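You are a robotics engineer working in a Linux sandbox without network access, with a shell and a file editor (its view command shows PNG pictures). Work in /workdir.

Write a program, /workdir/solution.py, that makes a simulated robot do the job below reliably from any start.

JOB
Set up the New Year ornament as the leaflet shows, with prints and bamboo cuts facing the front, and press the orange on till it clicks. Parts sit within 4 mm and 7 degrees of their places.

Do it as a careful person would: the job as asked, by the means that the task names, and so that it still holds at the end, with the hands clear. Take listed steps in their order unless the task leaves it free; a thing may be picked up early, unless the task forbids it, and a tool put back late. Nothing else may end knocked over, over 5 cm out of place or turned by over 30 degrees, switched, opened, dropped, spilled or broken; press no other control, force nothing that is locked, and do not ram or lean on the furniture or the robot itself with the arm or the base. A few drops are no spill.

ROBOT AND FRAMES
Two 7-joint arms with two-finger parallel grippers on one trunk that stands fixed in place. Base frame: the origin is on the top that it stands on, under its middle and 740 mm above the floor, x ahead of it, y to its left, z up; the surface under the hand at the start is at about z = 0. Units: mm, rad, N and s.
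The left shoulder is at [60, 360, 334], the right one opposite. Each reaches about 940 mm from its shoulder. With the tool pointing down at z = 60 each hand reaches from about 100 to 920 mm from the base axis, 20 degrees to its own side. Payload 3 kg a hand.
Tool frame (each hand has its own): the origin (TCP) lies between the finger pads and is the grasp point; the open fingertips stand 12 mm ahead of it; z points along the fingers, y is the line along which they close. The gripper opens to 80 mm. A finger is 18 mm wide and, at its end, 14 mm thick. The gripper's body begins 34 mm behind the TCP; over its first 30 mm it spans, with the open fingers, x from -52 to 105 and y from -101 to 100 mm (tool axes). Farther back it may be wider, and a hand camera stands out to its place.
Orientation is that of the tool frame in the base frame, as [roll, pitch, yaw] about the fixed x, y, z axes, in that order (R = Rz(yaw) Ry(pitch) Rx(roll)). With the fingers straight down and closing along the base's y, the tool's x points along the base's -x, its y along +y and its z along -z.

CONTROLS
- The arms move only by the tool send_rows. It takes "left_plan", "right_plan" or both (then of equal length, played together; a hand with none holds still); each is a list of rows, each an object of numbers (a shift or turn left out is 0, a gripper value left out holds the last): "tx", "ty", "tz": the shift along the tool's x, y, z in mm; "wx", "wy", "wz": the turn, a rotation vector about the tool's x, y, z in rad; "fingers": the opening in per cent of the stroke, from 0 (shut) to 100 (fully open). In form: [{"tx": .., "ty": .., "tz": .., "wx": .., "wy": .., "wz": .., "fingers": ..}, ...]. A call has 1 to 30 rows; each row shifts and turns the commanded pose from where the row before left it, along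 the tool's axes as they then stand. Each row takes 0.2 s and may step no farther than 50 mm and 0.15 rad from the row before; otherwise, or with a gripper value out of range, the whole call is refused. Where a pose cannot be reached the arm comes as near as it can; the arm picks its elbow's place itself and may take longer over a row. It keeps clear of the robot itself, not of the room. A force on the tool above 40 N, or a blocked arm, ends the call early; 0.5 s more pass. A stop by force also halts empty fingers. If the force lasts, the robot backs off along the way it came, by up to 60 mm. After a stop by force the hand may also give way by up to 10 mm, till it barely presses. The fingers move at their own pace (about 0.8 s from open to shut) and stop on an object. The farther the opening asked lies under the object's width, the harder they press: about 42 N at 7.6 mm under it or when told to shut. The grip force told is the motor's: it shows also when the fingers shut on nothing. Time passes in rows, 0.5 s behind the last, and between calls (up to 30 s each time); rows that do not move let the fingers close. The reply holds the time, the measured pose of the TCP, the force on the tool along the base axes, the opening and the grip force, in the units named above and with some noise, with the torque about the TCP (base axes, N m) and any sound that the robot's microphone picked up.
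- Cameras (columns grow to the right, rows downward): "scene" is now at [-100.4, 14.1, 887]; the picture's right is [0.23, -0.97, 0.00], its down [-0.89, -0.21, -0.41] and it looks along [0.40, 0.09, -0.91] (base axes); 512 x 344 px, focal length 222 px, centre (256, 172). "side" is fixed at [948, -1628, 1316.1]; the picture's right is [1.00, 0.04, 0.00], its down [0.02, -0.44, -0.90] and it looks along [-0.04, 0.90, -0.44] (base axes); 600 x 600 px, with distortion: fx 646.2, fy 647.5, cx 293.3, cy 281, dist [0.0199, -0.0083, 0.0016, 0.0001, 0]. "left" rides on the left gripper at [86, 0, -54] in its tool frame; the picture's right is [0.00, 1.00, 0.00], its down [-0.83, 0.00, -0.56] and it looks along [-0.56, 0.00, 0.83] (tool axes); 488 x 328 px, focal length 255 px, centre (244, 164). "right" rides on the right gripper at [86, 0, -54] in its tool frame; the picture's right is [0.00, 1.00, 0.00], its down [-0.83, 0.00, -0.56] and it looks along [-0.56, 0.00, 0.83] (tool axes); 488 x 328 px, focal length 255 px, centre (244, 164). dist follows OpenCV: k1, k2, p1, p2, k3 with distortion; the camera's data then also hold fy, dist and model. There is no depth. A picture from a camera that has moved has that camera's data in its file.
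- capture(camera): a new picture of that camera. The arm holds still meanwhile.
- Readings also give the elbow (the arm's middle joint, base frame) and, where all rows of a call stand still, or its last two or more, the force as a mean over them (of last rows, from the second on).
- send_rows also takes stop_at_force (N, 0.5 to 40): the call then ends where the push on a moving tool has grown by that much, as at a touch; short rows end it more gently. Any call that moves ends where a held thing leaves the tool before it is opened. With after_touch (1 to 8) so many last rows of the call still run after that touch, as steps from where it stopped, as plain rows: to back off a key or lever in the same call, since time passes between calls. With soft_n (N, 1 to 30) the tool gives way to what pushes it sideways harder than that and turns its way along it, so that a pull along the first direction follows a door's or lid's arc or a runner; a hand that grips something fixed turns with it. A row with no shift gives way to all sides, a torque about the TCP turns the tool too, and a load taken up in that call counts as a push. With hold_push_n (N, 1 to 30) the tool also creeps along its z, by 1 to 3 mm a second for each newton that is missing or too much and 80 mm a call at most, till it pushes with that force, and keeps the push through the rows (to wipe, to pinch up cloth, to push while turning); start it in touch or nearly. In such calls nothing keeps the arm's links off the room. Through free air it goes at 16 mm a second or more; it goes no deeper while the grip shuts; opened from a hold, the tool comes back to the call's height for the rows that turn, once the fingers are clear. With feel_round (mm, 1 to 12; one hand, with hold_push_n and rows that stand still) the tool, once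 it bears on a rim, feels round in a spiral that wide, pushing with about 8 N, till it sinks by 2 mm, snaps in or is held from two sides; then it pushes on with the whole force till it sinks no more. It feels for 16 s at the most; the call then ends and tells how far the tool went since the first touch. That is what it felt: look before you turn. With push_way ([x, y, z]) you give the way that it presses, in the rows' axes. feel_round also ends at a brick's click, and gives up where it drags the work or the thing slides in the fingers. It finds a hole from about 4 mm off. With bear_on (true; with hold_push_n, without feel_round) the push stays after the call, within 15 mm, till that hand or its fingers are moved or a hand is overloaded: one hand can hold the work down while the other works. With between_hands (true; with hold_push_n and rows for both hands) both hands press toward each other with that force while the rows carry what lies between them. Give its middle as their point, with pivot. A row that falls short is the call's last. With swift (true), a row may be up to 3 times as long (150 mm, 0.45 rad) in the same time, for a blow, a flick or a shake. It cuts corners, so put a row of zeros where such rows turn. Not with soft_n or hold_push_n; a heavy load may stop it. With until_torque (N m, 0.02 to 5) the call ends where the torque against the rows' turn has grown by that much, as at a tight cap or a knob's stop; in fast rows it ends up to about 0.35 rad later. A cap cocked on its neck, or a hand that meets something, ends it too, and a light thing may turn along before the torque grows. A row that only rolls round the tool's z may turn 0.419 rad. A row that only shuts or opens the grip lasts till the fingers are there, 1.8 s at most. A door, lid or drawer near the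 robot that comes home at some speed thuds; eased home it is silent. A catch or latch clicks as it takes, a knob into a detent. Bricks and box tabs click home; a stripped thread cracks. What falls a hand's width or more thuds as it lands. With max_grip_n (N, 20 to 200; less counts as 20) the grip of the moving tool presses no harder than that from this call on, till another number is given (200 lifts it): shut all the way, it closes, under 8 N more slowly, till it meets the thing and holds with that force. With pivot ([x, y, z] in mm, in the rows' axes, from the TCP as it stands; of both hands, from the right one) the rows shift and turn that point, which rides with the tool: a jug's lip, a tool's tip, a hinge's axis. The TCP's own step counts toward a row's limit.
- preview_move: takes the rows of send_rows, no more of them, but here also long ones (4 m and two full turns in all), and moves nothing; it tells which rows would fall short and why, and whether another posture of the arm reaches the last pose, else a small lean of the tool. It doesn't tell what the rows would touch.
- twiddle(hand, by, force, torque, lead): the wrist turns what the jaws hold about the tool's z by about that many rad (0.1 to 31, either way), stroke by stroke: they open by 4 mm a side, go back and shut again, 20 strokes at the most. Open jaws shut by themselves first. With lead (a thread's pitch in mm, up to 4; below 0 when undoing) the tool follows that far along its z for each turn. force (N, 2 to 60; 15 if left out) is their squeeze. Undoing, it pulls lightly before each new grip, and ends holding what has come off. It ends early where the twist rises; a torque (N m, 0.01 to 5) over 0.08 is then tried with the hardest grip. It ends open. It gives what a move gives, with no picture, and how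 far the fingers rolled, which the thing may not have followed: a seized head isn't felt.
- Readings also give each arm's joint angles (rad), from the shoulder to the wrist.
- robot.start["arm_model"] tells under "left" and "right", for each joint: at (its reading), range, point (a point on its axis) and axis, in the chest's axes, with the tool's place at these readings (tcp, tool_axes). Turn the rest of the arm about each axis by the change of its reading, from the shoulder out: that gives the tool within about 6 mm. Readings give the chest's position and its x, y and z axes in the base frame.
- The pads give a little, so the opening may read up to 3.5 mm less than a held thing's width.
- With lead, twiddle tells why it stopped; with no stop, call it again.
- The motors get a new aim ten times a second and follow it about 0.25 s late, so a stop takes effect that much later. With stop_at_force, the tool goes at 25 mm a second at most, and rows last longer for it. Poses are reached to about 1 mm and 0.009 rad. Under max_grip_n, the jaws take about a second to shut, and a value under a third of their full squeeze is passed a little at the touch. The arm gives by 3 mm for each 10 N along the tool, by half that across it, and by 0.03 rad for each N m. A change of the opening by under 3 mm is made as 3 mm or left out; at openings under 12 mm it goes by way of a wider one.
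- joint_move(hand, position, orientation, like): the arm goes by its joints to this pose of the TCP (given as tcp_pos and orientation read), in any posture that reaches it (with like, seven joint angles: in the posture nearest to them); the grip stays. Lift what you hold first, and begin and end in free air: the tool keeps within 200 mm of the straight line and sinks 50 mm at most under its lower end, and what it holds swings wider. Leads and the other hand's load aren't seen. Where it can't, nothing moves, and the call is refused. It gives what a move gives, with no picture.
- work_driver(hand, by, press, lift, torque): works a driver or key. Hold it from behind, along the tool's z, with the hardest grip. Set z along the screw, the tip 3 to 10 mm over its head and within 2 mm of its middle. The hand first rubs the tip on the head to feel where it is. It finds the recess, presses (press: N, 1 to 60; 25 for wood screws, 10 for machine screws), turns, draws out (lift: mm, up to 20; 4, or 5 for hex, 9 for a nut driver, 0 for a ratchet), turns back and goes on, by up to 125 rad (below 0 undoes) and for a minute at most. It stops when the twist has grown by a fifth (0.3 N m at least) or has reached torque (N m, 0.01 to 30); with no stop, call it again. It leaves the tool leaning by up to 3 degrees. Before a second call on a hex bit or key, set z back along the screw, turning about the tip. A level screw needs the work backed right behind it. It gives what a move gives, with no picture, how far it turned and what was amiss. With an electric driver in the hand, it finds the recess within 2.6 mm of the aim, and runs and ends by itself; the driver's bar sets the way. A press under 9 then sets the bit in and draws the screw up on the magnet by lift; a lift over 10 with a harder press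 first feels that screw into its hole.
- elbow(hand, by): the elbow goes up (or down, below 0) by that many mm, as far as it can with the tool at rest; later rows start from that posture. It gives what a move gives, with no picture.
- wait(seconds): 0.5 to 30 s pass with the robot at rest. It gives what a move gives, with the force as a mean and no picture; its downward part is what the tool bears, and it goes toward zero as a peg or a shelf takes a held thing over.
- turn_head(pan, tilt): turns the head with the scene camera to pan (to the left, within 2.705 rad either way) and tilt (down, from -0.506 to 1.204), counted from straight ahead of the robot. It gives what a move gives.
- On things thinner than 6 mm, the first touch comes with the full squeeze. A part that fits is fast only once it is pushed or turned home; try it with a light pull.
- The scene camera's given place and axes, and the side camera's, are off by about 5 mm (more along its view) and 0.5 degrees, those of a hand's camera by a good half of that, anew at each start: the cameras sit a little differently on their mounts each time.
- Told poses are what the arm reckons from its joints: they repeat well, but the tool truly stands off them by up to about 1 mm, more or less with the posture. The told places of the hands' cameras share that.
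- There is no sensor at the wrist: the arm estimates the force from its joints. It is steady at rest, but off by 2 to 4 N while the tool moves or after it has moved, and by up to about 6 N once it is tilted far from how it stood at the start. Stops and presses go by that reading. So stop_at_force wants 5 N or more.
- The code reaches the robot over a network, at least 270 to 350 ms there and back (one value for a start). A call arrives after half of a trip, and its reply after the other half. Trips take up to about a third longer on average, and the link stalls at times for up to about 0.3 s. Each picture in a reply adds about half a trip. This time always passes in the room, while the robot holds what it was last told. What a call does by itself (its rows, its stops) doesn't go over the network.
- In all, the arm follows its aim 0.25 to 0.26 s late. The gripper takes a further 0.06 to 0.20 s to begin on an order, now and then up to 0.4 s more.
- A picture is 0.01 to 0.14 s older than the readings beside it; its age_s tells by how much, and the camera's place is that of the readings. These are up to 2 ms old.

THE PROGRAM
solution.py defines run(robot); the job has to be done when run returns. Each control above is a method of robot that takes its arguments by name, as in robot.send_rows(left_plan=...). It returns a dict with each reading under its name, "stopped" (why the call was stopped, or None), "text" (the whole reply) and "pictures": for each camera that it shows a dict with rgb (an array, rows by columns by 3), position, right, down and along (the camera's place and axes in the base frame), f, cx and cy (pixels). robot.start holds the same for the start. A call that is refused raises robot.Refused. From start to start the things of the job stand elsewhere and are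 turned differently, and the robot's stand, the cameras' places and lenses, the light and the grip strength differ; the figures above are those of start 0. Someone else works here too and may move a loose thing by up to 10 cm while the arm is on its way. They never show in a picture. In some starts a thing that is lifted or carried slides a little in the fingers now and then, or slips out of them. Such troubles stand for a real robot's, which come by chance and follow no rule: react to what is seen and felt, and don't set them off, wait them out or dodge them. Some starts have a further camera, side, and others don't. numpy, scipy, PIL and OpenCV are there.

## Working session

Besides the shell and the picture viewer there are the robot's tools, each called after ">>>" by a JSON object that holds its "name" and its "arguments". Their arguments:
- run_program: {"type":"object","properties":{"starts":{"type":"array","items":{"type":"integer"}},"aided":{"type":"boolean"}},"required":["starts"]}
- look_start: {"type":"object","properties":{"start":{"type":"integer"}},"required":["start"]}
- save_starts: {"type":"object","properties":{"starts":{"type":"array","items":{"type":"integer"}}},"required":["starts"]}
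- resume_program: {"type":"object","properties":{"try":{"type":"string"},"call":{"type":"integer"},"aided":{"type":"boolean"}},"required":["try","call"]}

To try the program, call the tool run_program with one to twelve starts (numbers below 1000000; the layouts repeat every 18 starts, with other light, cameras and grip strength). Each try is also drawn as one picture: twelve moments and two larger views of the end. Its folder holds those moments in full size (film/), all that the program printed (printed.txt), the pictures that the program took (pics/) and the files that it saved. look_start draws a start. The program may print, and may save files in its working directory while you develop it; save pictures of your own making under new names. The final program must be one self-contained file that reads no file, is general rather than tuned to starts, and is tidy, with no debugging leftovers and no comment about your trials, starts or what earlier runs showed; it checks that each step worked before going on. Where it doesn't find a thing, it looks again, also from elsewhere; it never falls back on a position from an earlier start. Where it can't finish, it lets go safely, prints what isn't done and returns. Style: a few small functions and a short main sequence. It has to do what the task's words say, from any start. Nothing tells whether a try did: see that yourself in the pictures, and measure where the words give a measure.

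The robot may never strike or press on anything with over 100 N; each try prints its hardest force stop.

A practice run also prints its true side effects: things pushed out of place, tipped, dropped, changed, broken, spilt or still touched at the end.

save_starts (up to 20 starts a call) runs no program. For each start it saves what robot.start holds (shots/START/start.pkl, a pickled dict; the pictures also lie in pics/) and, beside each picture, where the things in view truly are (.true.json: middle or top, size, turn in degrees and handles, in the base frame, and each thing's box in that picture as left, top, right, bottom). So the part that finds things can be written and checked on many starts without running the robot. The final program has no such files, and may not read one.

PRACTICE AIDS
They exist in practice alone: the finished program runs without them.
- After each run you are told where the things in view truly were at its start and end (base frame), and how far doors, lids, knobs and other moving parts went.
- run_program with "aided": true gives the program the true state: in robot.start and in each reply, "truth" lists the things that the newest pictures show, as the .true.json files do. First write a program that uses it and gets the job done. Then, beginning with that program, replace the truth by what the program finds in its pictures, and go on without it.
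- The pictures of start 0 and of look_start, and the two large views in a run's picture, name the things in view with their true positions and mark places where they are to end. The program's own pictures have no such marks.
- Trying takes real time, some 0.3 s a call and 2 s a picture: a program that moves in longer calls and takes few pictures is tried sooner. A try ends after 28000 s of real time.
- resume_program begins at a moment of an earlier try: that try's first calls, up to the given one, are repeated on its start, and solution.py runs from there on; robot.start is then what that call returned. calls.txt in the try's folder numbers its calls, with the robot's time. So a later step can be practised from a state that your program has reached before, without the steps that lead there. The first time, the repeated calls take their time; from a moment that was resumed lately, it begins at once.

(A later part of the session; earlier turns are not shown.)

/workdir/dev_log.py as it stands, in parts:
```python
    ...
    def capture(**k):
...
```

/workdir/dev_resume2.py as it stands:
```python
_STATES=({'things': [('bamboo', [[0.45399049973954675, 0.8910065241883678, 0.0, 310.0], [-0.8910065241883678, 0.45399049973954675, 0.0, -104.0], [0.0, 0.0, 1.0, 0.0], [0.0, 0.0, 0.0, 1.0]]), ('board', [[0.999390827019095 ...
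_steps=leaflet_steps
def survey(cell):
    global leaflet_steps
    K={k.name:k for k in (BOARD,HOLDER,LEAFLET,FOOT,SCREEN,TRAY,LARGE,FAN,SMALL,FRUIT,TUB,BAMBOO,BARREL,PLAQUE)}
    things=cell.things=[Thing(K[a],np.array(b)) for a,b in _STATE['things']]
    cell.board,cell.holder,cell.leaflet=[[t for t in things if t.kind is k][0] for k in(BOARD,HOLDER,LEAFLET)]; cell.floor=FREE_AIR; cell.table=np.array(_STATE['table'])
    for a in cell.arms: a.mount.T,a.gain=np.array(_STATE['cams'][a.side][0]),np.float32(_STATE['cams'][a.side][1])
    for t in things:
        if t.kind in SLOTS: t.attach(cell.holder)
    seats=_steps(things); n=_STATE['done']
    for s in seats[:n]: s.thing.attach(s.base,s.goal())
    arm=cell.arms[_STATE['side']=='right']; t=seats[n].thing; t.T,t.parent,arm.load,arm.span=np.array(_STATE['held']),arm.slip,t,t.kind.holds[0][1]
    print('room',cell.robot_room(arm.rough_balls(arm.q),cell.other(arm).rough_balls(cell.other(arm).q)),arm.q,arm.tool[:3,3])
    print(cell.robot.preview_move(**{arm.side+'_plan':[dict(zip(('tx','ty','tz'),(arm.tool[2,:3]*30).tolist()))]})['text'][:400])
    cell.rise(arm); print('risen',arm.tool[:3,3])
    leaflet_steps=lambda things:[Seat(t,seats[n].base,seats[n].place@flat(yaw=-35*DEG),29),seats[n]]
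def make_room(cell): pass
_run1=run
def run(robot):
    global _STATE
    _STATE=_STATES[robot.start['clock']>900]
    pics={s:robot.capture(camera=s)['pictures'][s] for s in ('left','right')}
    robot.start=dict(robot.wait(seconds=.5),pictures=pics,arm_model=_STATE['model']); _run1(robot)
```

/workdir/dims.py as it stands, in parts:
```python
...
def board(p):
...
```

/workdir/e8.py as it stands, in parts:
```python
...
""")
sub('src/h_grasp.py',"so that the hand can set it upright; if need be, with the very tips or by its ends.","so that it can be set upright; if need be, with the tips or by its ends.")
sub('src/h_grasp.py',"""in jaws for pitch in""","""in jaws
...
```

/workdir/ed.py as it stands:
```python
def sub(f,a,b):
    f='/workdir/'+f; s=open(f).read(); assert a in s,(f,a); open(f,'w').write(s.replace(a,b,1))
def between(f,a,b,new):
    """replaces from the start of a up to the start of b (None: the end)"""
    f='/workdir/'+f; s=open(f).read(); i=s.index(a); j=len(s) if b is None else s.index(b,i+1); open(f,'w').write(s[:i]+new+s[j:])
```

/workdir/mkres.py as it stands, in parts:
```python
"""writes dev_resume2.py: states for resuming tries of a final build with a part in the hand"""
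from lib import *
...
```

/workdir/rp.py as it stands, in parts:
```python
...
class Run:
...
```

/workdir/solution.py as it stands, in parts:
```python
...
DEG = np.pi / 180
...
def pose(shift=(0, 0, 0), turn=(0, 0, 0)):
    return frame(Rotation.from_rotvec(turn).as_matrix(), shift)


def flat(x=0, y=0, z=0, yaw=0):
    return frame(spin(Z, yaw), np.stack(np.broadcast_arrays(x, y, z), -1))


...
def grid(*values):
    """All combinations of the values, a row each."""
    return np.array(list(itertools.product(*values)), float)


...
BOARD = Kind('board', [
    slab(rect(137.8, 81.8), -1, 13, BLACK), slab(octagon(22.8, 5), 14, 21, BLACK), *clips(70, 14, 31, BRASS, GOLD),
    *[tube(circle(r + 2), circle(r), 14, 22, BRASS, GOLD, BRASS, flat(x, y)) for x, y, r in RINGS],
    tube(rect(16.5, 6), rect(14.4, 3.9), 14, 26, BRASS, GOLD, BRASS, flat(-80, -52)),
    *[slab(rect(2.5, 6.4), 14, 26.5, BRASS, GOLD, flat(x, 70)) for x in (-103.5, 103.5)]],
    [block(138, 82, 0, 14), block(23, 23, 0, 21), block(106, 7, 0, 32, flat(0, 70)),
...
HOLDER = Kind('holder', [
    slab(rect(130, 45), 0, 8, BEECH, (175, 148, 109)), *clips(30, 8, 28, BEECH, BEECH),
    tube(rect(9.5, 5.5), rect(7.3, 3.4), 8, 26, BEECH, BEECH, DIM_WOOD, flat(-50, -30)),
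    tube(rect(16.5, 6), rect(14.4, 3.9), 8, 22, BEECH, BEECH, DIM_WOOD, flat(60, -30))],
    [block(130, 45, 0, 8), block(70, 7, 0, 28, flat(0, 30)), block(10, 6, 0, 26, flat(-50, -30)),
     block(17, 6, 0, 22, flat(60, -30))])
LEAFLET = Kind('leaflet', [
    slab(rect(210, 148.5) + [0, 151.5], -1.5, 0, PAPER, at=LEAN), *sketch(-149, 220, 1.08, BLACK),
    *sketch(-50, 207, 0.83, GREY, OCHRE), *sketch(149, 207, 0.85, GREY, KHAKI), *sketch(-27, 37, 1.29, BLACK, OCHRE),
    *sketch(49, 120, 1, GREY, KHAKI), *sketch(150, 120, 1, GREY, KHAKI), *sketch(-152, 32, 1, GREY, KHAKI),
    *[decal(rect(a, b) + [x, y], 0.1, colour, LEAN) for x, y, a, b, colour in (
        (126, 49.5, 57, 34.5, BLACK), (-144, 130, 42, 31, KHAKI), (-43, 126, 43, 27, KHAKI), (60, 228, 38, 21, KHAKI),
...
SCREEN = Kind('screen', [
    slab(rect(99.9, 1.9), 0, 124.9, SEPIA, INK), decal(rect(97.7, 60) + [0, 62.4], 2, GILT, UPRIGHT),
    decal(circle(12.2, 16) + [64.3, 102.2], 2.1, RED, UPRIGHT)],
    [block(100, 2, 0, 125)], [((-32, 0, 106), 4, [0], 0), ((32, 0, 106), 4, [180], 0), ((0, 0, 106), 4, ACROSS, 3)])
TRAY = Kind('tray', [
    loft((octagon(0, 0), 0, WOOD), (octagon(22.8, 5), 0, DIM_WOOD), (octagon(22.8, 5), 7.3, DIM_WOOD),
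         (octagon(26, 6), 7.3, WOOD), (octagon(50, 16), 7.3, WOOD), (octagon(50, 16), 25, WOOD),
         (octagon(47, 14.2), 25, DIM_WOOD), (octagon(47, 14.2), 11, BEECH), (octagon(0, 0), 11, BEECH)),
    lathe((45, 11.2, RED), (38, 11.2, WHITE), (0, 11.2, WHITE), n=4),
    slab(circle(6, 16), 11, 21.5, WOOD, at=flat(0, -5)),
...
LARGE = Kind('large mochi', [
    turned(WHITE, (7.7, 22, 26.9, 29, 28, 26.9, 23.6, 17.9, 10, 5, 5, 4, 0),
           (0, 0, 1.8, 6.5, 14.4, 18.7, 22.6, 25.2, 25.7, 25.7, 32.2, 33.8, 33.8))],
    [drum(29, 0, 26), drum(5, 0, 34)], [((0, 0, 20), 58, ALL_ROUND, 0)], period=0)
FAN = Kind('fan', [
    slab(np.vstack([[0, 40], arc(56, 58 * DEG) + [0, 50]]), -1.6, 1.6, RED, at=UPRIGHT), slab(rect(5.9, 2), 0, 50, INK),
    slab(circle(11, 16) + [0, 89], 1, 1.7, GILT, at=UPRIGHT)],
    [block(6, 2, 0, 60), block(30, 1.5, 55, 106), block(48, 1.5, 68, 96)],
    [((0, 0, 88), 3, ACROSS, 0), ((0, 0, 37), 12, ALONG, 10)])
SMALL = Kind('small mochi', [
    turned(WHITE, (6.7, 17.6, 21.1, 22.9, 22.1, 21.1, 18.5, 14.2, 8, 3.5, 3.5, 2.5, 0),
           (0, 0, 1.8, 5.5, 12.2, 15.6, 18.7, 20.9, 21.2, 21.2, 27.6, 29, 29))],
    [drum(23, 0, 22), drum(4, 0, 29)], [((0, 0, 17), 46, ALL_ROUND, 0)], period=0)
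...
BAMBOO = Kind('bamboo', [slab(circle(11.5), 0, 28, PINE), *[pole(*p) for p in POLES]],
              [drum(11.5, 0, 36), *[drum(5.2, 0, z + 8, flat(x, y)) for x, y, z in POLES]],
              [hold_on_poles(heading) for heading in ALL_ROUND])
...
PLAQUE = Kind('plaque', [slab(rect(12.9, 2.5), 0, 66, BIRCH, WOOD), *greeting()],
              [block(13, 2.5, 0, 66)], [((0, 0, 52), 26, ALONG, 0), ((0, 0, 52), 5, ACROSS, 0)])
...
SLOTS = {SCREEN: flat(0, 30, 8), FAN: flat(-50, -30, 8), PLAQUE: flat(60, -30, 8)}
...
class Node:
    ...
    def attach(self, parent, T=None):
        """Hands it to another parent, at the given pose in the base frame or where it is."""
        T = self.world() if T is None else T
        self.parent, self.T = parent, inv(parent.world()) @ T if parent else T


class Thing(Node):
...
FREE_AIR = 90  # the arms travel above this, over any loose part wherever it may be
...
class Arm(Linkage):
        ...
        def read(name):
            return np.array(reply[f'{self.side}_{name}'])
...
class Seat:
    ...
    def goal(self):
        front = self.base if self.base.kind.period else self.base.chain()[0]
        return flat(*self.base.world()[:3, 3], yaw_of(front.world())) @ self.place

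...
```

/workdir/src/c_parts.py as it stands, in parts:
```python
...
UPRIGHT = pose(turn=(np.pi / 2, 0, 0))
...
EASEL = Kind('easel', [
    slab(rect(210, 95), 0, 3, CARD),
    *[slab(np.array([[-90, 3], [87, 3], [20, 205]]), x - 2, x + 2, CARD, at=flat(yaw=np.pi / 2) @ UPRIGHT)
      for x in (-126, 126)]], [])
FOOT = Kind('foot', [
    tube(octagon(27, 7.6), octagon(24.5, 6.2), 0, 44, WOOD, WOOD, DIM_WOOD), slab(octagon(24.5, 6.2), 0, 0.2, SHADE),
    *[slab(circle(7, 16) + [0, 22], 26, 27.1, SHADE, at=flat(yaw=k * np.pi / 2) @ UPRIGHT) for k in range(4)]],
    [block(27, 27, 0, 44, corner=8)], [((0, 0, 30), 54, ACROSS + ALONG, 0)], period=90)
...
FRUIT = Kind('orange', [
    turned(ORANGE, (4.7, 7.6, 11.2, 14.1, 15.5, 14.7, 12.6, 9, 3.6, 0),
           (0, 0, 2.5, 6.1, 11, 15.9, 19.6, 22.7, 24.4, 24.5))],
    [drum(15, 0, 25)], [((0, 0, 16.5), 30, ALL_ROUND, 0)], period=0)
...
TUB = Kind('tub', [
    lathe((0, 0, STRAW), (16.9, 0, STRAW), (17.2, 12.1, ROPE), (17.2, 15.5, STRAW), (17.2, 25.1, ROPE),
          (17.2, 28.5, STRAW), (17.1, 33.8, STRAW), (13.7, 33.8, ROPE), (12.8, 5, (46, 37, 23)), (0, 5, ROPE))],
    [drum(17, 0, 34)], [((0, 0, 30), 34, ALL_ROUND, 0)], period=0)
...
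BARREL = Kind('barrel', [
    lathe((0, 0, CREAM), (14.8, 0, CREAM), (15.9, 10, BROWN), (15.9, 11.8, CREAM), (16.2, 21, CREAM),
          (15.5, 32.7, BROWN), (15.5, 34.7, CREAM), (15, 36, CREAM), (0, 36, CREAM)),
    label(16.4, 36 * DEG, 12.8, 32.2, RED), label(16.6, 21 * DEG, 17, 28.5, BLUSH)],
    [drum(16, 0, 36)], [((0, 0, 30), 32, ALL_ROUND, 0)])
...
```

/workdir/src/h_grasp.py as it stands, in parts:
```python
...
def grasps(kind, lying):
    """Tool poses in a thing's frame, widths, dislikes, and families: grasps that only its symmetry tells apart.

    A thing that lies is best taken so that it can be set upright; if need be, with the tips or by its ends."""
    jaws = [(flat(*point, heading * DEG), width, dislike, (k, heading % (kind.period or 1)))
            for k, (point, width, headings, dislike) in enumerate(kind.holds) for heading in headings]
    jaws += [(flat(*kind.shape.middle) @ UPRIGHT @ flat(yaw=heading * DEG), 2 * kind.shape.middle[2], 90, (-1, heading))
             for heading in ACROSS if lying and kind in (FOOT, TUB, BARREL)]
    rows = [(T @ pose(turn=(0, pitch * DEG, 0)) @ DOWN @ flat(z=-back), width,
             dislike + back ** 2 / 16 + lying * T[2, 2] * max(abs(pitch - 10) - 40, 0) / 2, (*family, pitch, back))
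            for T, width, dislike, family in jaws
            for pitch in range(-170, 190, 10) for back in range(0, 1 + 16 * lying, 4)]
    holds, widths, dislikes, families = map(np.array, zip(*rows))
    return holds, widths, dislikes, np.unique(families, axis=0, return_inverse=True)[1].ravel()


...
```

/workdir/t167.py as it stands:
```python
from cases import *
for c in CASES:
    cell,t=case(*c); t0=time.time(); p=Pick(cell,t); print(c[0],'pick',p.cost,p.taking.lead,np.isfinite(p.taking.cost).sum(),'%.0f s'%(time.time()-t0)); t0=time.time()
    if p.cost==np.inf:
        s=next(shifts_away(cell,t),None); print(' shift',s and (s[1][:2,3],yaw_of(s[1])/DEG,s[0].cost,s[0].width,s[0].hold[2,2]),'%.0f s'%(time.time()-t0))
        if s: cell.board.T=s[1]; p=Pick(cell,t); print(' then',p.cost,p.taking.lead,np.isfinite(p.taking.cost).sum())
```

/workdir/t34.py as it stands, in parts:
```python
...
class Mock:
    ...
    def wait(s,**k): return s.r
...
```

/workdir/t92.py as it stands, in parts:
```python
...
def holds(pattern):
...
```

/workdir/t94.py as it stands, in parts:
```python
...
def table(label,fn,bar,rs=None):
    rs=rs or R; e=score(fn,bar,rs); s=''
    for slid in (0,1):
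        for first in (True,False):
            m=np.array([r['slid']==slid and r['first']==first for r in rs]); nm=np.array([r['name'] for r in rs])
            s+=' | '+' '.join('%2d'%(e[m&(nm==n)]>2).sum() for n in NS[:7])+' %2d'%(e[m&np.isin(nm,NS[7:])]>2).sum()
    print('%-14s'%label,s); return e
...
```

```bash
cd /workdir && cat src/g_find.py; cat dev_log.py; tail -5 runs/047_start218/calls.txt; cat runs/047_start218/printed.txt; cat runs/043_start202/printed.txt; cat runs/047_start216/printed.txt
```

```text
# ---------------------------------------------------------------- finding the things

ON_TABLE = leeway(10, 15, lift=0.05, tilt=0.02)
CLEAR = 0.88  # the merit from which a thing counts as seen
EVERYWHERE = np.array([[20, -700], [800, 740]])
FIRST = operator.itemgetter(0)


def likeness(shots, kind, poses, dots=1500):
    return sum((shot.likeness(kind, poses, dots) for shot in shots), np.zeros((2, len(poses))))


def merit(shots, thing, things, lenience=0):
    """How well the pictures bear a thing out, by its edges and, less, by its colours."""
    (score,), (area,) = likeness(shots, thing.kind, thing.world()[None])
    share, count = support(shots, [thing], things, lenience)
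    return share * count / (count + 15) + min(score / (area + 50), 2) / 4 * (1 - lenience)


def peaks(poses, scores, count, distance, angle=np.pi, axes=(0,)):
    """The best poses that differ from each other, in place or by the way that one of these axes points."""
    best = []
    for k in np.argsort(-scores)[:5000]:
        alike = [poses[best, :3, axis] @ poses[k, :3, axis] >= np.cos(angle) for axis in axes]
        if len(best) < count and not np.all([norm(poses[best, :3, 3] - poses[k, :3, 3]) < distance, *alike], 0).any():
            best.append(k)
    return poses[best]


def climb(shots, kind, poses, moves):
    """Takes each pose to where the colours match best, by ever smaller shares of the moves about its middle."""
    moves, middle = np.diag(moves * [1, 1, 1, 1, 1, kind.period > 0])[moves > 0], flat(*kind.shape.middle)
    moves, poses, scores = np.vstack([np.zeros(6), moves, -moves]), poses.copy(), np.zeros(len(poses))
    for scale, dots in ((0.6, 500), (0.3, 1000), (0.12, 1500)):
        steps, moving = middle @ pose(*np.split(moves * scale, 2, 1)) @ inv(middle), np.arange(len(poses))
        for _ in range(8):
            near = poses[moving, None] @ steps
            found = likeness(shots, kind, near.reshape(-1, 4, 4), dots)[0].reshape(len(near), -1)
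            poses[moving], scores[moving] = near[np.arange(len(near)), found.argmax(1)], found.max(1)
            moving = moving[found.argmax(1) > 0]
            if not len(moving):
                break
    return poses, scores


def level_moves(step, degrees):
    return np.array([step, step, 0, 0, 0, degrees * DEG])


def odd_spots(shots, things, area, step, levels, rests):
    """Each of the rests on each spot where the pictures show something unknown, on the table or a known thing."""
    spots = grid(*(np.arange(low, high, step) for low, high in area.T), np.add(levels, 8))
    odd = np.nansum([shot.strangeness(spots) - 0.8 for shot in shots], 0) > 0
    spots = spots[odd & on_table(shots[0].table, spots)]
    blocks = MAST + [b for thing in things for b in thing.blocks()]
    borne = clearance(balls(0, spots - 10 * Z)[:, None], blocks) < 0
    spots = spots[borne & (clearance(balls(5, spots)[:, None], blocks, -np.inf) >= 0)]
    return (flat(*(spots - 8 * Z).T)[:, None] @ rests).reshape(-1, 4, 4)


def settle(shots, thing, things):
    """Turns a standing thing to where it fits the pictures best. Gives its merit."""
    kind, tried = thing.kind, []
    poses, scores = climb(shots, kind, flat(*thing.world()[:3, 3], kind.yaws), level_moves(4, 8))
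    starts = peaks(poses, scores, 4, np.inf, min(kind.period / 6, 25) * DEG)
    for T, reaches in [(T, (4, 2.5, 1.5)) for T in starts] + [(starts[0], (12, 8, 6, 4, 2.5, 1.5))]:
        thing.attach(thing.parent, T)
        fit(shots, [thing], things, {thing: ON_TABLE}, reaches)
        tried.append((merit(shots, thing, things), thing.T))
    best, thing.T = max(tried, key=FIRST)
    return best


def in_view(shots, kind, poses, dots):
    """Those of the poses that the pictures show enough of, and their scores; poor ones are rated by the pixel."""
    score, area = likeness(shots, kind, poses, dots)
    shown = area > kind.shape.area / 100
    return poses[shown], np.maximum(score[shown], score[shown] / area[shown])


def standing(shots, kind, things, area):
    """Matches, each with its merit, for a thing that stands on the table between two corners."""
    step, wide = np.clip(kind.shape.radius / 5, 5, 20), np.ptp(kind.shape.corners[:, :2], axis=0).max() > 50
    poses = odd_spots(shots, things, area, step, [0], flat(yaw=kind.yaws[:None if wide else 1]))
    poses = peaks(*in_view(shots, kind, poses, 60 + int(kind.shape.radius)), 10, 4 * step, 40 * DEG)
    if len(poses):
        poses = climb(shots, kind, poses, level_moves(step, 15))[0]
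        for T in peaks(*in_view(shots, kind, poses, 1500), 3, kind.shape.radius):
            match = Thing(kind, T)
            yield settle(shots, match, things + [match]), match


def unlikelihood(match, things):
    """What speaks against a pose: that it reaches into known things, or that it touches nothing."""
    dots = carried(match.T, balls(0, match.shape.dots[:400]))
    room = clearance(dots[:, None], [b for thing in things for b in thing.blocks()])
    return 2 * np.mean(room < -3) + max(room.min() - 5, 0) / 20


def fallen(shots, kind, things, area):
    """The same for a thing that lies in any way, perhaps on another. The foot is alike from both ends."""
    turns = grid(range(0, 360, 20), range(0, 91 if kind is FOOT else 181, 45), range(0, kind.period or 1, 45))
    heading, tilt, roll = turns[(turns[:, 1] % 180 > 0) | (turns[:, 2] == 0)].T * DEG
    rests, step = kind.resting(spin(Z, heading) @ spin(X, tilt) @ spin(Z, roll)), np.clip(kind.shape.radius / 5, 6, 20)
    poses, axes = odd_spots(shots, things, area, step, range(0, 120, 5), rests), (0, 2) if kind.period else (2,)
    if len(poses):
        poses = peaks(poses, likeness(shots, kind, poses, 120)[0], 80, 3 * step, 35 * DEG, axes)
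        for T in peaks(*climb(shots, kind, poses, leeway(step, 20)), 20, 12, 25 * DEG, axes):
            match = Thing(kind, T)
            fit(shots, [match], things + [match], {match: leeway(4, 10)}, (4, 3, 2, 1.5))
            yield merit(shots, match, things + [match]) - unlikelihood(match, things), match


def matches(shots, searches, things, area):
    """What the searches (way, kind) find besides the known things."""
    for shot in shots:
        shot.set_backdrop(things)
    for search, kind in searches if shots else ():
        yield from search(shots, kind, things, area)


def evidence(shots, match, things):
    """How much of the pictures a match explains, with some favour for one that stands."""
    trial = Thing(match.kind, match.T)
    fit(shots, [trial], things + [trial], {trial: leeway(1, 0.1)}, (2.5, 1.5))
    share, count = support(shots, [trial], things + [trial])
    amount = count * (1.5 * share - 0.5) + likeness(shots, trial.kind, trial.T[None])[0, 0] / 20
    return amount + 0.18 * abs(amount) * match.standing()


def two_views(cell, thing, distances):
    """Pictures of a thing's place from its front and from another side."""
    spot = thing.centre()
    shots = cell.look(spot, distances, (15, 30), lambda towards: 3 * towards @ thing.world()[:3, 1], subjects=[thing])
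    way = sum(unit((shot.camera()[:3, 3] - spot) * [1, 1, 0]) for shot in shots) + 0 * X
    return shots + cell.look(spot, distances, (25, 40), lambda towards: 3 * (towards @ way) ** 2, subjects=[thing])


def examine(cell, match, searches, things):
    """Looks at a match from close by. Gives the merit of what it turns out to be, and that."""
    shots = two_views(cell, match, (220, 280, 340, 450))
    found = list(matches(shots, searches, things, match.centre()[:2] + [[-50], [50]]))
    score, match = max(found, key=lambda pair: evidence(shots, pair[1], things), default=(0, match))
    LOG('examine %s %.2f %s' % (match.name, score, match.T[:3, 2:].T.ravel()), cell, None, None)
    return score, match


def find(cell, shots, searches, things, near=None):
    """The pose of a thing. What is not clear or may have fallen is examined, and the hands look elsewhere.

    The longer nothing better turns up, the less will do."""
    name, examined = searches[0][1].name, []
    needed = {LEAFLET.name: 0.6, BOARD.name: 0.75, HOLDER.name: 0.8}.get(name, CLEAR)
    spots = grid((220, 500), (-450, -150, 150, 450), [0])
    if near is not None:
        nooks = apply(cell.leaflet.T, grid((-175, 175), [10], [0]))
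        spots = [near, *sorted([*spots, *nooks], key=lambda spot: norm(spot - near))]
    for looks, spot in enumerate([*spots, *spots]):
        doubtful = []
        for score, match in matches(shots, searches, things, EVERYWHERE):
            if score > 1 and near is None:
                return match.T
            if score > needed - 0.4 and all(norm(match.centre() - other.centre()) > 40 for _, other in examined):
                doubtful.append((score, match))
        if doubtful:
            score, match = max(doubtful, key=FIRST)
            LOG('find %s %.2f %s' % (name, score, match.T[:3, 2:].T.ravel()), cell, None, None)
            if score > needed and near is None:
                return match.T
            examined.append(examine(cell, match, searches, things))
        if examined and max(examined, key=FIRST)[0] > needed - 0.35 * min(looks / 12, 1) ** 2:
            return max(examined, key=FIRST)[1].T
        way = unit(np.r_[DICE.normal(size=2), 0])
        shots = shots[-2:] + cell.look(spot, (400, 470), (15, 30), lambda towards: 3 * towards @ way)
    raise Trouble(f'the {name} is nowhere to be seen')


def seen(cell, shots, thing):
    """The merit of a thing where it is believed to be. All the others become the pictures' backdrop."""
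    for shot in shots:
        shot.set_backdrop([other for other in cell.things if other is not thing])
    return merit(shots, thing, cell.things)


def best_fit(cell, shots, thing, base, guesses):
    """Fits a part and its base from each guess (pose, leeways). The first holds unless another is clearly better.

    They are compared with lenience, as the hand shades the part. Gives the merit of the best."""
    common = {shot.stance: leeway(0.7, 0.1) for shot in shots} | {base: leeway(0.3, 0.3, 0.01, 0.01)}
    common[base.chain()[0]] = leeway(1.5, 0.7, 0.01, 0.01)
    seen(cell, shots, thing)
    before, merits, results = {node: node.T for node in [*common, *thing.chain()]}, [], []
    for T, loose in guesses:
        for node in before:
            node.T = T if node is thing else before[node]
        fit(shots, [thing, *base.chain()], cell.things, common | loose, (6, 4, 3, 2, 1.5, 1.5))
        merits.append(sum(merit([shot], thing, cell.things, 0.45) for shot in shots))
        results.append({node: node.T for node in before})
    LOG('guesses %s' % np.round(np.array(merits) * 100), cell, None, None)
    for node, T in results[np.argmax([merits[0] + 0.12, *merits[1:]])].items():
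        node.T = T
    return merit(shots, thing, cell.things)


def measure(cell, shots, thing):
    """Fits a part that has been let go; a bamboo may face any way, a flat part lean in its slot. Gives its merit."""
    if thing.kind is BAMBOO:
        seen(cell, shots, thing)
        settle(shots, thing, cell.things)
    guesses = [(thing.T @ pose(Y * lean / 3, X * lean * DEG), {thing: leeway(1.5, 3, tilt=1.5)})
               for lean in ((0, -3, 3) if thing.kind in SLOTS else (0,))]
    return best_fit(cell, shots, thing, thing.parent or cell.board, guesses)


def shifted(cell, shots, base):
    """Whether the pictures show that the board or the holder is no longer about where it was."""
    before = base.T
    fit(shots, [base], cell.things, {base: leeway(2, 1)})
    (share, count), base.T = support(shots, [base], cell.things), before
    return count > 100 and share < 0.25


def find_again(cell, thing, doubtful=None):
    """Looks for a thing that was moved or has fallen. What it bears comes along, the doubtful part only perhaps."""
    for _ in range(2 * bool(thing.parent)):
        shots = two_views(cell, thing, (200, 260, 340))
        if measure(cell, shots, thing) > 0.55:
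            thing.lost = False
            return
        if shifted(cell, shots, thing.chain()[0]):
            find_again(cell, thing.chain()[0], thing)
    group = [thing] + [other for other in cell.things if thing in other.chain()[:-1]]
    guises = [joined([(part.kind, inv(thing.world()) @ part.world()) for part in group if part is not left_out])
              for left_out in dict.fromkeys([None, doubtful])]
    searches = list(itertools.product([standing] if thing in (cell.board, cell.holder) else [standing, fallen], guises))
    others, near = [other for other in cell.things if other not in group], thing.centre() * [1, 1, 0]
    thing.attach(None, find(cell, two_views(cell, thing, (350, 420)), searches, others, near))
    thing.lost = False
    LOG('found again', cell, thing, [])


def front_view(cell, thing):
    back = thing.world()[:3, 1]
    return cell.look(thing.centre(), (190, 230, 270), (40, 50), lambda towards: 4 * towards @ back, subjects=[thing])


def from_front(shots, thing):
    """Those of the pictures that show a thing's front."""
    return [shot for shot in shots if unit(shot.camera()[:3, 3] - thing.centre()) @ thing.world()[:3, 1] < -0.33]


def study(cell, thing):
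    """Makes out from close by which way a standing thing faces."""
    shots = []
    for _ in range(4):
        shots += front_view(cell, thing)
        if not shots or seen(cell, shots, thing) < 0.2 or settle(shots, thing, cell.things) < 0.7:
            raise Lost(thing)
        LOG('study', cell, thing, shots)
        if from_front(shots, thing):
            return


def learn_table(cell, shots):
    """Takes each camera's colour balance and the table's outline from the first pictures."""
    top = []
    for arm in cell.arms:
        points, colours = map(np.vstack, zip(*[shot.bare_table() for shot in shots if shot.arm is arm]))
        table = np.median(colours[(points[:, 0] > 50) & (abs(points[:, 1]) < 450)], 0)
        pads = np.median([shot.pad_colour() for shot in shots if shot.arm is arm], 0)
        arm.gain = np.float32(table / TABLE if table.max() < 248 else pads / PAD)
        top.append(points[agreement(tint(colours / arm.gain), tint(table / arm.gain)) > -1, :2])
    cells, counts = np.unique(np.vstack(top) // 30, axis=0, return_counts=True)
    cell.table = ConvexHull(cells[counts > 2] * 30 + 15).equations
    for shot in shots:
        shot.balance()
        shot.table = cell.table


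def overview(cell):
    """Pictures of the whole table from high up."""
    shots, cell.floor = [], ABOVE_ALL
    for arm in cell.arms:
        arm.gain = np.ones(3, np.float32)
        cell.grip(arm, 80)
        cell.reach(arm, flat(z=max(0, 380 - arm.aim[2, 3])) @ arm.aim)
    for arm in cell.arms:
        cell.park(arm)
    for arm in cell.arms:
        side = np.sign(arm.points[0, 1])
        for x, y in ((180, 100), (330, 500), (540, 300), (440, -60)):
            shots += cell.look([x, side * y, 0], (470, 520), (0, 15, 30), lambda towards: -8 * towards[:, 2], [arm])
        cell.park(arm)
    if len({shot.arm for shot in shots}) < 2:
        raise Trouble('a hand gets no view of the table')
    learn_table(cell, shots)
    return shots


def calibrate(cell, board, shots):
    """Finds how the cameras sit on the hands, from their own pads and from views of the board all round.

    These views are added to the shots."""
    pads, close = Thing(PADS, flat(z=5000)), [copy.copy(shot) for shot in shots]  # apart from all else
    for shot in close:
        shot.stance = pads
    for arm in cell.arms:
        ways = np.zeros((1, 3))
        for tilt in (0, 40, 40, 50):
            for shot in cell.look(board.T[:3, 3], (250, 290), [tilt],
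                                  lambda towards: 3 * np.maximum(towards @ ways.T, 0).sum(1), [arm]):
                shots.append(shot)
                ways = np.vstack([ways, unit((shot.camera() - board.T)[:3, 3] * [1, 1, 0]) * (tilt > 0)])
        cell.park(arm)
    loose = {board: leeway(4, 2, 0.05, 0.02), **{arm.mount: leeway(4, 0.5) for arm in cell.arms}}
    fit(shots, [board], cell.things, loose, (5, 4, 3, 2))
    loose |= {shot.stance: leeway(0.5, 0.07) for shot in shots}
    fit(shots + close, [board, pads], cell.things + [pads], loose, (7, 5, 3, 2, 1.5, 1.5))


def survey(cell):
    """Finds every thing on the table."""
    things = cell.things = []
    shots = overview(cell)
    board = cell.board = Thing(BOARD, find(cell, shots, [(standing, BOARD)], things))
    things.append(board)
    loose = {board: leeway(8, 3, 0.05, 0.02), **{arm.mount: leeway(4, 0.5) for arm in cell.arms}}
    fit(shots, [board], things, loose, (6, 4, 3, 2, 1.5))
    filled = joined([(HOLDER, flat()), *SLOTS.items()])
    holder = cell.holder = Thing(HOLDER, find(cell, shots, [(standing, filled)], things))
    things += [holder] + [Thing(kind, T, holder) for kind, T in SLOTS.items()]
    cell.leaflet = Thing(LEAFLET, find(cell, shots, [(standing, LEAFLET)], things))
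    things += [cell.leaflet, Thing(EASEL, parent=cell.leaflet)]
    cell.floor = FREE_AIR
    calibrate(cell, board, shots)
    fit(shots, things[1:5], things, {holder: ON_TABLE})
    for kind in (TRAY, FOOT, LARGE, SMALL, FRUIT, BAMBOO, BAMBOO, BARREL, TUB, TUB):
        things.append(Thing(kind, find(cell, shots, [(standing, kind)], things)))
    LOG('survey', cell, None, [])
import pickle,time,traceback
np.set_printoptions(precision=1,suppress=True,linewidth=200)
_NAMES={'lacquer board':'board','offering stand foot':'foot','offering tray':'tray','straw tub':'tub','bamboo bundle':'bamboo','sake barrel':'barrel','gold screen':'screen','red fan':'fan','greeting plaque':'plaque','toy orange':'orange','ornament holder':'holder'}
_S=dict(truth=[],n=0,t0=time.time(),log=open('log.txt','w'),shots=0)
def _p(*a): builtins.print(*a,file=_S['log'],flush=True)
import builtins
def print(*a,**k):
    builtins.print(*a,file=_S['log'],flush=True)
    if not str(a[0]).startswith('Trying'): builtins.print(*a)
def _truth_err(thing):
    T=thing.world(); c=apply(T,thing.shape.middle)
    u=[u for u in _S['truth'] if _NAMES.get(u['name'],u['name'])==thing.name]
    if not u: return ''
    u=min(u,key=lambda u:norm(u['centre']-c)); p=thing.kind.period or 1e-3
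    return 'err %s yaw %.0f tilt %.0f/%s'%(c-u['centre'],(yaw_of(T)/DEG-u['yaw']+p/2)%p-p/2,np.arccos(min(T[2,2],1))/DEG,u['tilt'])
def LOG(what,cell,t,shots,seat=None):
    if shots is None: return _p('       ',what,'c%d'%_S.get('calls',0) if 'TROUBLE' in what else '')
    _S['n']+=1; n=_S['n']; head='%3d c%d t%.0f'%(n,_S.get('calls',0),time.time()-_S['t0'])
    if t is None:
        for t in cell.things: _p(head,what,t.name,t.world()[:3,3],'%.0f'%(yaw_of(t.world())/DEG),_truth_err(t))
        return
    m=''
    if shots:
        m='merit %.2f '%seen(cell,shots,t)+' '.join('%s%.2f/%d'%(s.arm.side[0],*support([s],[t],cell.things)) for s in shots)
        state=dict(what=what,thing=cell.things.index(t),base=cell.things.index(seat.base) if seat else None,things=[(x.name,x.world()) for x in cell.things],truth=_S['truth'],
                   shots=[dict(side=s.arm.side,jpg=cv2.imencode('.png',s.raw)[1],f=s.f,centre=s.centre,stance=s.stance.T,tool=s.tool,mount=s.arm.mount.T,gain=s.arm.gain,balls=s.balls,table=s.table,width=s.width,load=s.arm.load is t) for s in shots])
        pickle.dump(state,open('s%03d.pkl'%n,'wb'))
    arm=[a for a in cell.arms if a.load is t]
    _p(head,t.name,what,m,'miss',seat.miss() if seat else '',_truth_err(t) if shots else '','slip %s'%(twist(t.T@inv(_S.get('held',t.T)))*[1,1,1,57,57,57]) if arm and shots else '')
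    if arm and 'held' not in _S: _S['held']=t.T
    if 'gripped' in what: _S.pop('held',0)
_run,_init,_call=run,Shot.__init__,Cell.call
def _keep(self,arm,picture,*a):
    _init(self,arm,picture,*a); self.raw=picture['rgb']; self.tool=arm.tool; self.width=arm.width
Shot.__init__=_keep
def _logged(self,control,**k):
    h=len(self.heard)
    try: r=_call(self,control,**k)
    except NoWay as e:
        if control=='joint_move':
            arm=self.arms[k['hand']=='right']
            _p('    REFUSED',arm.side,'from',np.round(arm.q,2).tolist(),'to',np.round(k['like'],2).tolist(),'other',np.round(self.other(arm).q,2).tolist(),'room',self.room(arm,np.array(k['like'])),'load',arm.load and arm.load.name,str(e)[-60:])
        raise
    finally: _S['calls']=_S.get('calls',0)+1
    if r: _p('    stopped:',control,r[:20],r[26:34],r[41:90])
    if self.heard[h:]: _p('    heard:',self.heard[h:])
    return r
Cell.call=_logged
def run(robot):
    cap=robot.capture
    def capture(**k):
        r=cap(**k); _S['calls']=_S.get('calls',0)+1
        for t in r.get('truth') or []:
            same=[u for u in _S['truth'] if u['name']==t['name']]
            if len(same)>=(2 if t['name'] in('straw tub','bamboo bundle') else 1) or any(norm(np.subtract(u['centre'],t['centre']))<15 for u in same):
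                seen_now=[x['centre'] for x in r['truth'] if x is not t]
                same=[u for u in same if u['centre'] not in seen_now] or same
                _S['truth'].remove(min(same,key=lambda u:norm(np.subtract(u['centre'],t['centre']))))
            _S['truth']=_S['truth']+[t]
        return r
    robot.capture=capture
    try: _run(robot)
    except Exception:
        _p(traceback.format_exc()); print(traceback.format_exc()[-400:])
638 1336.3 s joint_move
639 1338.3 s joint_move
640 1340.3 s joint_move
641 1343.1 s joint_move
642 1345.3 s joint_move
Trying again, as the orange is not where it was.
Trying again, as no hand has room for the orange.
Trying again, as no hand has room for the orange.
Trying again, as no hand has room for the orange.
Trying again, as no hand has room for the orange.
Trying again, as no hand has room for the orange.
Trying again, as no hand has room for the orange.
Trying again, as no hand has room for the orange.
Trying again, as no hand has room for the orange.
Trying again, as no hand has room for the orange.
Trying again, as no hand has room for the orange.
Trying again, as no hand has room for the orange.
Trying again, as no hand has room for the orange.
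Not done, as no hand has room for the orange: orange, tub, tub, bamboo, bamboo, barrel, plaque
Trying again, as the orange is not where it was.
Trying again, as no hand has room for the orange.
Trying again, as no hand has room for the orange.
Trying again, as no hand has room for the orange.
Trying again, as no hand has room for the orange.
Trying again, as no hand has room for the orange.
Trying again, as no hand has room for the orange.
Trying again, as no hand has room for the orange.
Trying again, as no hand has room for the orange.
Trying again, as no hand has room for the orange.
Trying again, as no hand has room for the orange.
Trying again, as no hand has room for the orange.
Trying again, as no hand has room for the orange.
Not done, as no hand has room for the orange: orange, tub, tub, bamboo, bamboo, barrel, plaque
Trying again, as the left arm was stopped (left hand): the arm was blocked (arm near the other arm); the commanded pose is now the measured one.
Trying another view, as the left arm has no clear way.
Trying again, as the barrel is not where it was.
Trying again, as the barrel is nowhere to be seen.
Trying again, as the barrel is nowhere to be seen.
Not done, as no hand has room for the barrel: barrel, plaque
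```

```bash
cd /workdir && export OMP_NUM_THREADS=1 OPENBLAS_NUM_THREADS=1 && grep -n "ALL_ROUND =\|ACROSS" src/c_parts.py | head -3; cat lib.py | head -40; python - <<'E'
from ed import *
sub('src/h_grasp.py','''    jaws += [(flat(*kind.shape.middle) @ UPRIGHT @ flat(yaw=heading * DEG), 2 * kind.shape.middle[2], 90, (-1, heading))
             for heading in ACROSS if lying and kind in (FOOT, TUB, BARREL)]
''','''    jaws += [(flat(*kind.shape.middle) @ UPRIGHT @ flat(yaw=heading * DEG), 2 * kind.shape.middle[2], 90, (-1, heading))
             for heading in ACROSS if lying and kind in (FOOT, TUB, BARREL)]
    jaws += [(flat(*kind.shape.middle, heading * DEG) @ pose(turn=X * tilt * DEG), kind.holds[0][1], 90, (-1, tilt))
             for heading, tilt in grid(range(0, 360, 30), (-75, -35, 35, 75)) if lying and kind is FRUIT]
''')
sub('src/h_grasp.py',"if need be, with the tips or by its ends.","if need be, with the tips or in any way.")
E
cat build.py; python build.py >/dev/null; cp solution.py /tmp/sol_new.py; cp old/solution_047.py solution.py; time python t167.py
```

```text
15:ALL_ROUND, ACROSS, ALONG = range(0, 360, 10), (0, 180), (90, 270)
92:    [((0, 0, 27.5), 45.6, ACROSS + ALONG, 0), ((-80, -52, 29), 12, ACROSS, 60), ((-80, -52, 29), 33, ALONG, 60)])
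115:    [block(27, 27, 0, 44, corner=8)], [((0, 0, 30), 54, ACROSS + ALONG, 0)], period=90)
"""offline helpers: rebuilds a Cell and Shots from a survey.pkl"""
import pickle,glob,time,sys,numpy as np,cv2
src=''.join(open(f).read()+'\n' for f in sorted(glob.glob('/workdir/src/*.py')))
import os
open('/workdir/_joined%d.tmp'%os.getpid(),'w').write(src); os.replace('/workdir/_joined%d.tmp'%os.getpid(),'/workdir/_joined.py')
from _joined import *
import _joined as S
S.LOG=lambda *a:None
from mont import mont
np.set_printoptions(precision=2,suppress=True,linewidth=170)
KINDS={'lacquer board':BOARD,'offering stand foot':FOOT,'offering tray':TRAY,'large mochi':LARGE,'small mochi':SMALL,'straw tub':TUB,'bamboo bundle':BAMBOO,'sake barrel':BARREL,'gold screen':SCREEN,'red fan':FAN,'greeting plaque':PLAQUE,'toy orange':FRUIT,'leaflet':LEAFLET,'ornament holder':HOLDER}
class Fake:
    def __init__(s,start): s.start=start
def true_things(truth):
    return [Thing(KINDS[t['name']],flat(*t['centre'][:2],t['foot_top_z'][0],t['yaw']*DEG)) for t in truth if t['name'] in KINDS]
def load(path):
    D=pickle.load(open(path,'rb')); cell=Cell(Fake(D['start'])); shots=[]
    for r in D['raw']:
        arm=cell.arms[r['side']=='right']; arm.stance=Node(r['tool']); s=Shot(arm,r['pic'],r['balls'],cell.table); s.raw=r['pic']['rgb']; shots.append(s)
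    learn_table(cell,shots[:8])
    for s in shots[8:]: s.balance(); s.table=cell.table
    return cell,shots,D
def draw(shot,things,allthings=None,k=2,img=None):
    im=cv2.resize(np.clip(shot.image if img is None else img,0,255).astype(np.uint8),None,fx=k,fy=k,interpolation=cv2.INTER_CUBIC)
    for t in things:
        p,w,st=shot.outline(t,allthings or things)
        if len(p):
            for u in (shot.project(t,p,w)[1]+.5)*k: im[int(u[1]),int(u[0])]=(0,255,255)
    return im
SURVEYS=sorted(glob.glob('/workdir/runs/*/survey.pkl'))
def posed(path):
    """a survey with mounts and things fitted from the truth"""
    cell,shots,D=load(path); things=true_things(D['truth']); board=[t for t in things if t.kind is BOARD][0]; n=D['n']
    loose={board:leeway(3,2,.1,.01),**{a.mount:leeway(4,.6) for a in cell.arms}}
    fit(shots[n:],[board],things,loose,(8,6,4,3,2,1.5))
    loose.update({s.stance:leeway(.3,.05) for s in shots}); loose.update({t:leeway(.4,.4,.01,.01) for t in things if t is not board})
    fit(shots,things,things,loose,(4,2,1.5))
    return cell,shots,D,things
BYNAME={k.name:k for k in (EASEL,BOARD,HOLDER,LEAFLET,FOOT,SCREEN,TRAY,LARGE,FAN,SMALL,FRUIT,TUB,BAMBOO,BARREL,PLAQUE)}
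class FakeArm: pass
"""python build.py [dev.py ...]: joins src/*.py (and any dev files) into solution.py"""
import glob,sys
parts=[open(f).read().strip('\n') for f in sorted(glob.glob('/workdir/src/*.py'))+sys.argv[1:]]
text='\n\n\n'.join(parts)+'\n'
if len(sys.argv)==1: text=''.join(l for l in text.splitlines(True) if not l.lstrip().startswith('LOG('))
open('/workdir/solution.py','w').write(text)
202 pick 128.0967985047252 0 2 4 s
216 pick 108.95180146654985 60 2 6 s
218 pick inf 110 0 21 s
 shift (array([399.35, -38.5 ]), np.float64(-72.00000000000001), np.float64(71.94220008864554), np.float64(12.0), np.float64(-0.9848077530122081)) 6 s
 then 69.76363310805941 0 30
real	0m41.321s
user	0m36.684s
sys	0m4.484s
```

```bash
cd /workdir && ls runs/047_start218 runs/047_start218/film | head -40; for r in 047_start218 043_start202 047_start216; do tail -1 runs/$r/calls.txt; ls runs/$r/pics | wc -l; done; cat rp.py
```

```text
runs/047_start218:
calls.txt
film
film.png
pics
printed.txt
solution.py

runs/047_start218/film:
00_0s.png
01_36s.png
02_91s.png
03_148s.png
04_244s.png
05_342s.png
06_468s.png
07_642s.png
08_835s.png
09_1030s.png
10_1211s.png
11_1345s.png
642 1345.3 s joint_move
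294
581 1176.3 s joint_move
300
1086 2984.6 s joint_move
482
"""shots of a final-build run, with the cameras calibrated"""
from lib import *
class Run:
    def __init__(s,run):
        run='runs/'+run; s.pics=dict(sorted((int(f.split('/')[-1].split('_')[0]),f) for f in glob.glob(run+'/pics/*.json') if '/000_' not in f))
        n=int(run.split('start')[1]); s.cell=cell=Cell(Fake(pickle.load(open(f'shots/{n}/start.pkl','rb')))); s.MS=[a.mount.T.copy() for a in cell.arms]
        shots=[s.shot(k,raw=True) for k in list(s.pics)[:16]]
        learn_table(cell,shots[:8])
        for t in shots[8:]: t.balance(); t.table=cell.table
        things=true_things(LAY[n%18]); board=[t for t in things if t.kind is BOARD][0]
        pads, close = Thing(PADS, flat(z=5000)), [copy.copy(shot) for shot in shots[:8]]
        for t in close: t.stance=pads
        loose={board:leeway(4,2,.05,.02),**{a.mount:leeway(4,.5) for a in cell.arms}}
        fit(shots,[board],things,loose,(8,6,4,3,2)); loose|={t.stance:leeway(.5,.07) for t in shots}
        fit(shots+close,[board,pads],things+[pads],loose,(7,5,3,2,1.5,1.5))
        cell.things,cell.board=things,board; cell.holder,cell.leaflet=[[t for t in things if t.kind is k][0] for k in(HOLDER,LEAFLET)]; cell.floor=FREE_AIR
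        s.seats=leaflet_steps(things)
    def done(s,n,T=None):
        if T is not None: s.cell.board.T=T
        for seat in s.seats[:n]: seat.thing.attach(seat.base,seat.goal())
    def tool(s,k):
        f=s.pics[k]; c=json.load(open(f)); return frame(Rotation.from_matrix(np.transpose([c[k] for k in('right','down','along')])).as_matrix(),c['position'])@inv(s.MS['right' in f]),c,s.cell.arms['right' in f]
    def shot(s,k,raw=False,width=80.):
        cell=s.cell; tool,c,arm=s.tool(k); arm.stance=Node(tool)
        sp=[carried(tool,HAND_BODY),finger_balls(tool,width),cell.other(arm).rough_balls(PARKED),balls(60,[[0,0,20],[0,0,90]])]+[balls(80,np.linspace(a.points[0]*[1,1,0],a.points[0],5)) for a in cell.arms]
        for j in (k-1,k+1):
            if j in s.pics: sp.append(carried(s.tool(j)[0],HAND_BODY))
        c['rgb']=cv2.imread(s.pics[k][:-4]+'png')[...,::-1].copy(); t=Shot(arm,c,np.vstack(sp),cell.table)
        if not raw: t.balance()
        return t
```

```bash
cd /workdir && export OMP_NUM_THREADS=1 OPENBLAS_NUM_THREADS=1 && cat > mkres3.py <<'E'
"""writes dev_resume2.py: states for resuming tries of a final build with a lost loose part"""
from rp import *
def state(run,clock,done,board,near):
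    r=Run(run); cell=r.cell
    if board is not None: cell.board.T=board
    return dict(clock=clock,things=[(t.name,t.T.tolist()) for t in cell.things],cams={a.side:(a.mount.T.tolist(),a.gain.tolist()) for a in cell.arms},table=cell.table.tolist(),model=cell.robot.start['arm_model'],done=done,near=near)
A=[state('047_start218',1345,6,None,(514,38)),state('043_start202',1176,6,None,(689,402)),state('047_start216',2400,11,flat(259,85,0,109*DEG),(600,0))]
open('dev_resume2.py','w').write('_STATES='+repr(A)+'''
_steps=leaflet_steps
def survey(cell):
    global leaflet_steps
    K={k.name:k for k in (BOARD,HOLDER,LEAFLET,FOOT,SCREEN,TRAY,LARGE,FAN,SMALL,FRUIT,TUB,BAMBOO,BARREL,PLAQUE)}
    things=cell.things=[Thing(K[a],np.array(b)) for a,b in _STATE['things']]
    cell.board,cell.holder,cell.leaflet=[[t for t in things if t.kind is k][0] for k in(BOARD,HOLDER,LEAFLET)]; cell.floor=FREE_AIR; cell.table=np.array(_STATE['table'])
    things.append(Thing(EASEL,parent=cell.leaflet))
    for a in cell.arms: a.mount.T,a.gain=np.array(_STATE['cams'][a.side][0]),np.float32(_STATE['cams'][a.side][1])
    for t in things:
        if t.kind in SLOTS: t.attach(cell.holder)
    seats=_steps(things); n=_STATE['done']
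    for s in seats[:n]: s.thing.attach(s.base,s.goal())
    t=seats[n].thing; t.T,t.lost=flat(*_STATE['near']),True
    leaflet_steps=lambda things:seats[n:n+1]
def make_room(cell): pass
_run1=run
def run(robot):
    global _STATE
    _STATE=min(_STATES,key=lambda s:abs(s['clock']-robot.start['clock']))
    pics={s:robot.capture(camera=s)['pictures'][s] for s in ('left','right')}
    robot.start=dict(robot.wait(seconds=.5),pictures=pics,arm_model=_STATE['model']); _run1(robot)
''')
E
time python mkres3.py && python build.py dev_log.py dev_resume2.py && python -c "import ast;ast.parse(open('solution.py').read())"
```

```text
real	0m7.163s
user	0m6.816s
sys	0m0.308s
```

>>> {"name": "resume_program", "arguments": {"try": "047_start218", "call": 642, "aided": true}}

```text
start 218: the program ran to its end; ended at 1455 s after 48 calls; force stops 0; side effects: none; picture: runs/049_start218/film.png
truly, at the start (base frame, mm): lacquer board middle [421.0, -51.0, 16.0], turned -84.0 degrees; offering stand foot middle [236.0, -64.0, 22.0], turned -5.0 degrees; offering tray middle [116.0, 150.0, 15.0], turned -7.0 degrees; large mochi middle [452.0, 185.0, 17.0], turned -74.0 degrees; straw tub middle [136.0, -43.0, 17.0], turned -42.0 degrees; bamboo bundle middle [252.0, -367.0, 50.0], turned -58.0 degrees; straw tub middle [346.0, -317.0, 17.0], turned -119.0 degrees; bamboo bundle middle [350.0, -401.0, 50.0], turned -155.0 degrees; sake barrel middle [215.0, -213.0, 18.0], turned 167.0 degrees; gold screen middle [506.0, -455.0, 71.0], turned -76.0 degrees; red fan middle [436.0, -421.0, 61.0], turned -76.0 degrees; greeting plaque middle [462.0, -528.0, 41.0], turned -76.0 degrees; leaflet middle [675.0, -51.0, 133.0], turned -103.0 degrees;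 ornament holder middle [477.0, -462.0, 14.0], turned -76.0 degrees
truly, at the end (base frame, mm): lacquer board middle [421.0, -51.0, 16.0], turned -84.0 degrees; offering stand foot middle [421.0, -51.0, 36.0], turned 5.0 degrees; offering tray middle [421.0, -51.0, 65.0], turned -85.0 degrees; large mochi middle [416.0, -52.0, 79.0], turned -141.0 degrees; small mochi middle [415.0, -51.0, 102.0], turned 56.0 degrees; straw tub middle [136.0, -43.0, 17.0], turned -42.0 degrees; bamboo bundle middle [252.0, -367.0, 50.0], turned -58.0 degrees; straw tub middle [346.0, -317.0, 17.0], turned -119.0 degrees; bamboo bundle middle [350.0, -401.0, 50.0], turned -155.0 degrees; sake barrel middle [215.0, -213.0, 18.0], turned 167.0 degrees; gold screen middle [494.0, -43.0, 77.0], turned -84.0 degrees; red fan middle [459.0, -48.0, 115.0], turned -85.0 degrees; greeting plaque middle [462.0, -528.0, 41.0], turned -76.0 degrees; toy orange middle [514.0, 38.0, 12.0], turned 68.0 degrees; leaflet middle [675.0, -51.0, 133.0], turned -103.0 degrees
^^^^^^^^^^^^^^^^^^^^^^^^^^^^^^
  File "solution.py", line 2067, in shifts_away
    if (pick := Pick(cell, board, T)).cost < np.inf and fewest_ways(cell, T) > 2:
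                                                        ~~~~~~~~~~~^^^^^^^^^
  File "solution.py", line 2036, in fewest_ways
    trial.things.remove(seat.thing)
    ~~~~~~~~~~~~~~~~~~~^^^^^^^^^^^^
ValueError: list.remove(x): x not in list
```

```bash
cd /workdir && export OMP_NUM_THREADS=1 OPENBLAS_NUM_THREADS=1 && sed -i 's/leaflet_steps=lambda things:seats\[n:n+1\]/leaflet_steps=lambda things:seats[n:n+1] if things is cell.things else _steps(things)/' mkres3.py dev_resume2.py && python build.py dev_log.py dev_resume2.py && cut -c1-200 runs/049_start218/log.txt | head
```

```text
        find orange 1.13 [ -0.    0.   -1.  513.3  37.6  24.9] 
        examine orange 1.09 [  0.    0.    1.  512.5  37.8   0. ] 
  1 c13 t901 orange found again  miss   
        TROUBLE no hand has room for the orange c13
Trying again, as no hand has room for the orange.
        find orange 1.24 [ -0.   -1.    0.1 514.1  49.6  12. ] 
        examine orange 1.12 [ -0.    0.    1.  512.6  37.4   0. ] 
  2 c29 t936 orange found again  miss   
        TROUBLE no hand has room for the orange c29
Trying again, as no hand has room for the orange.
```

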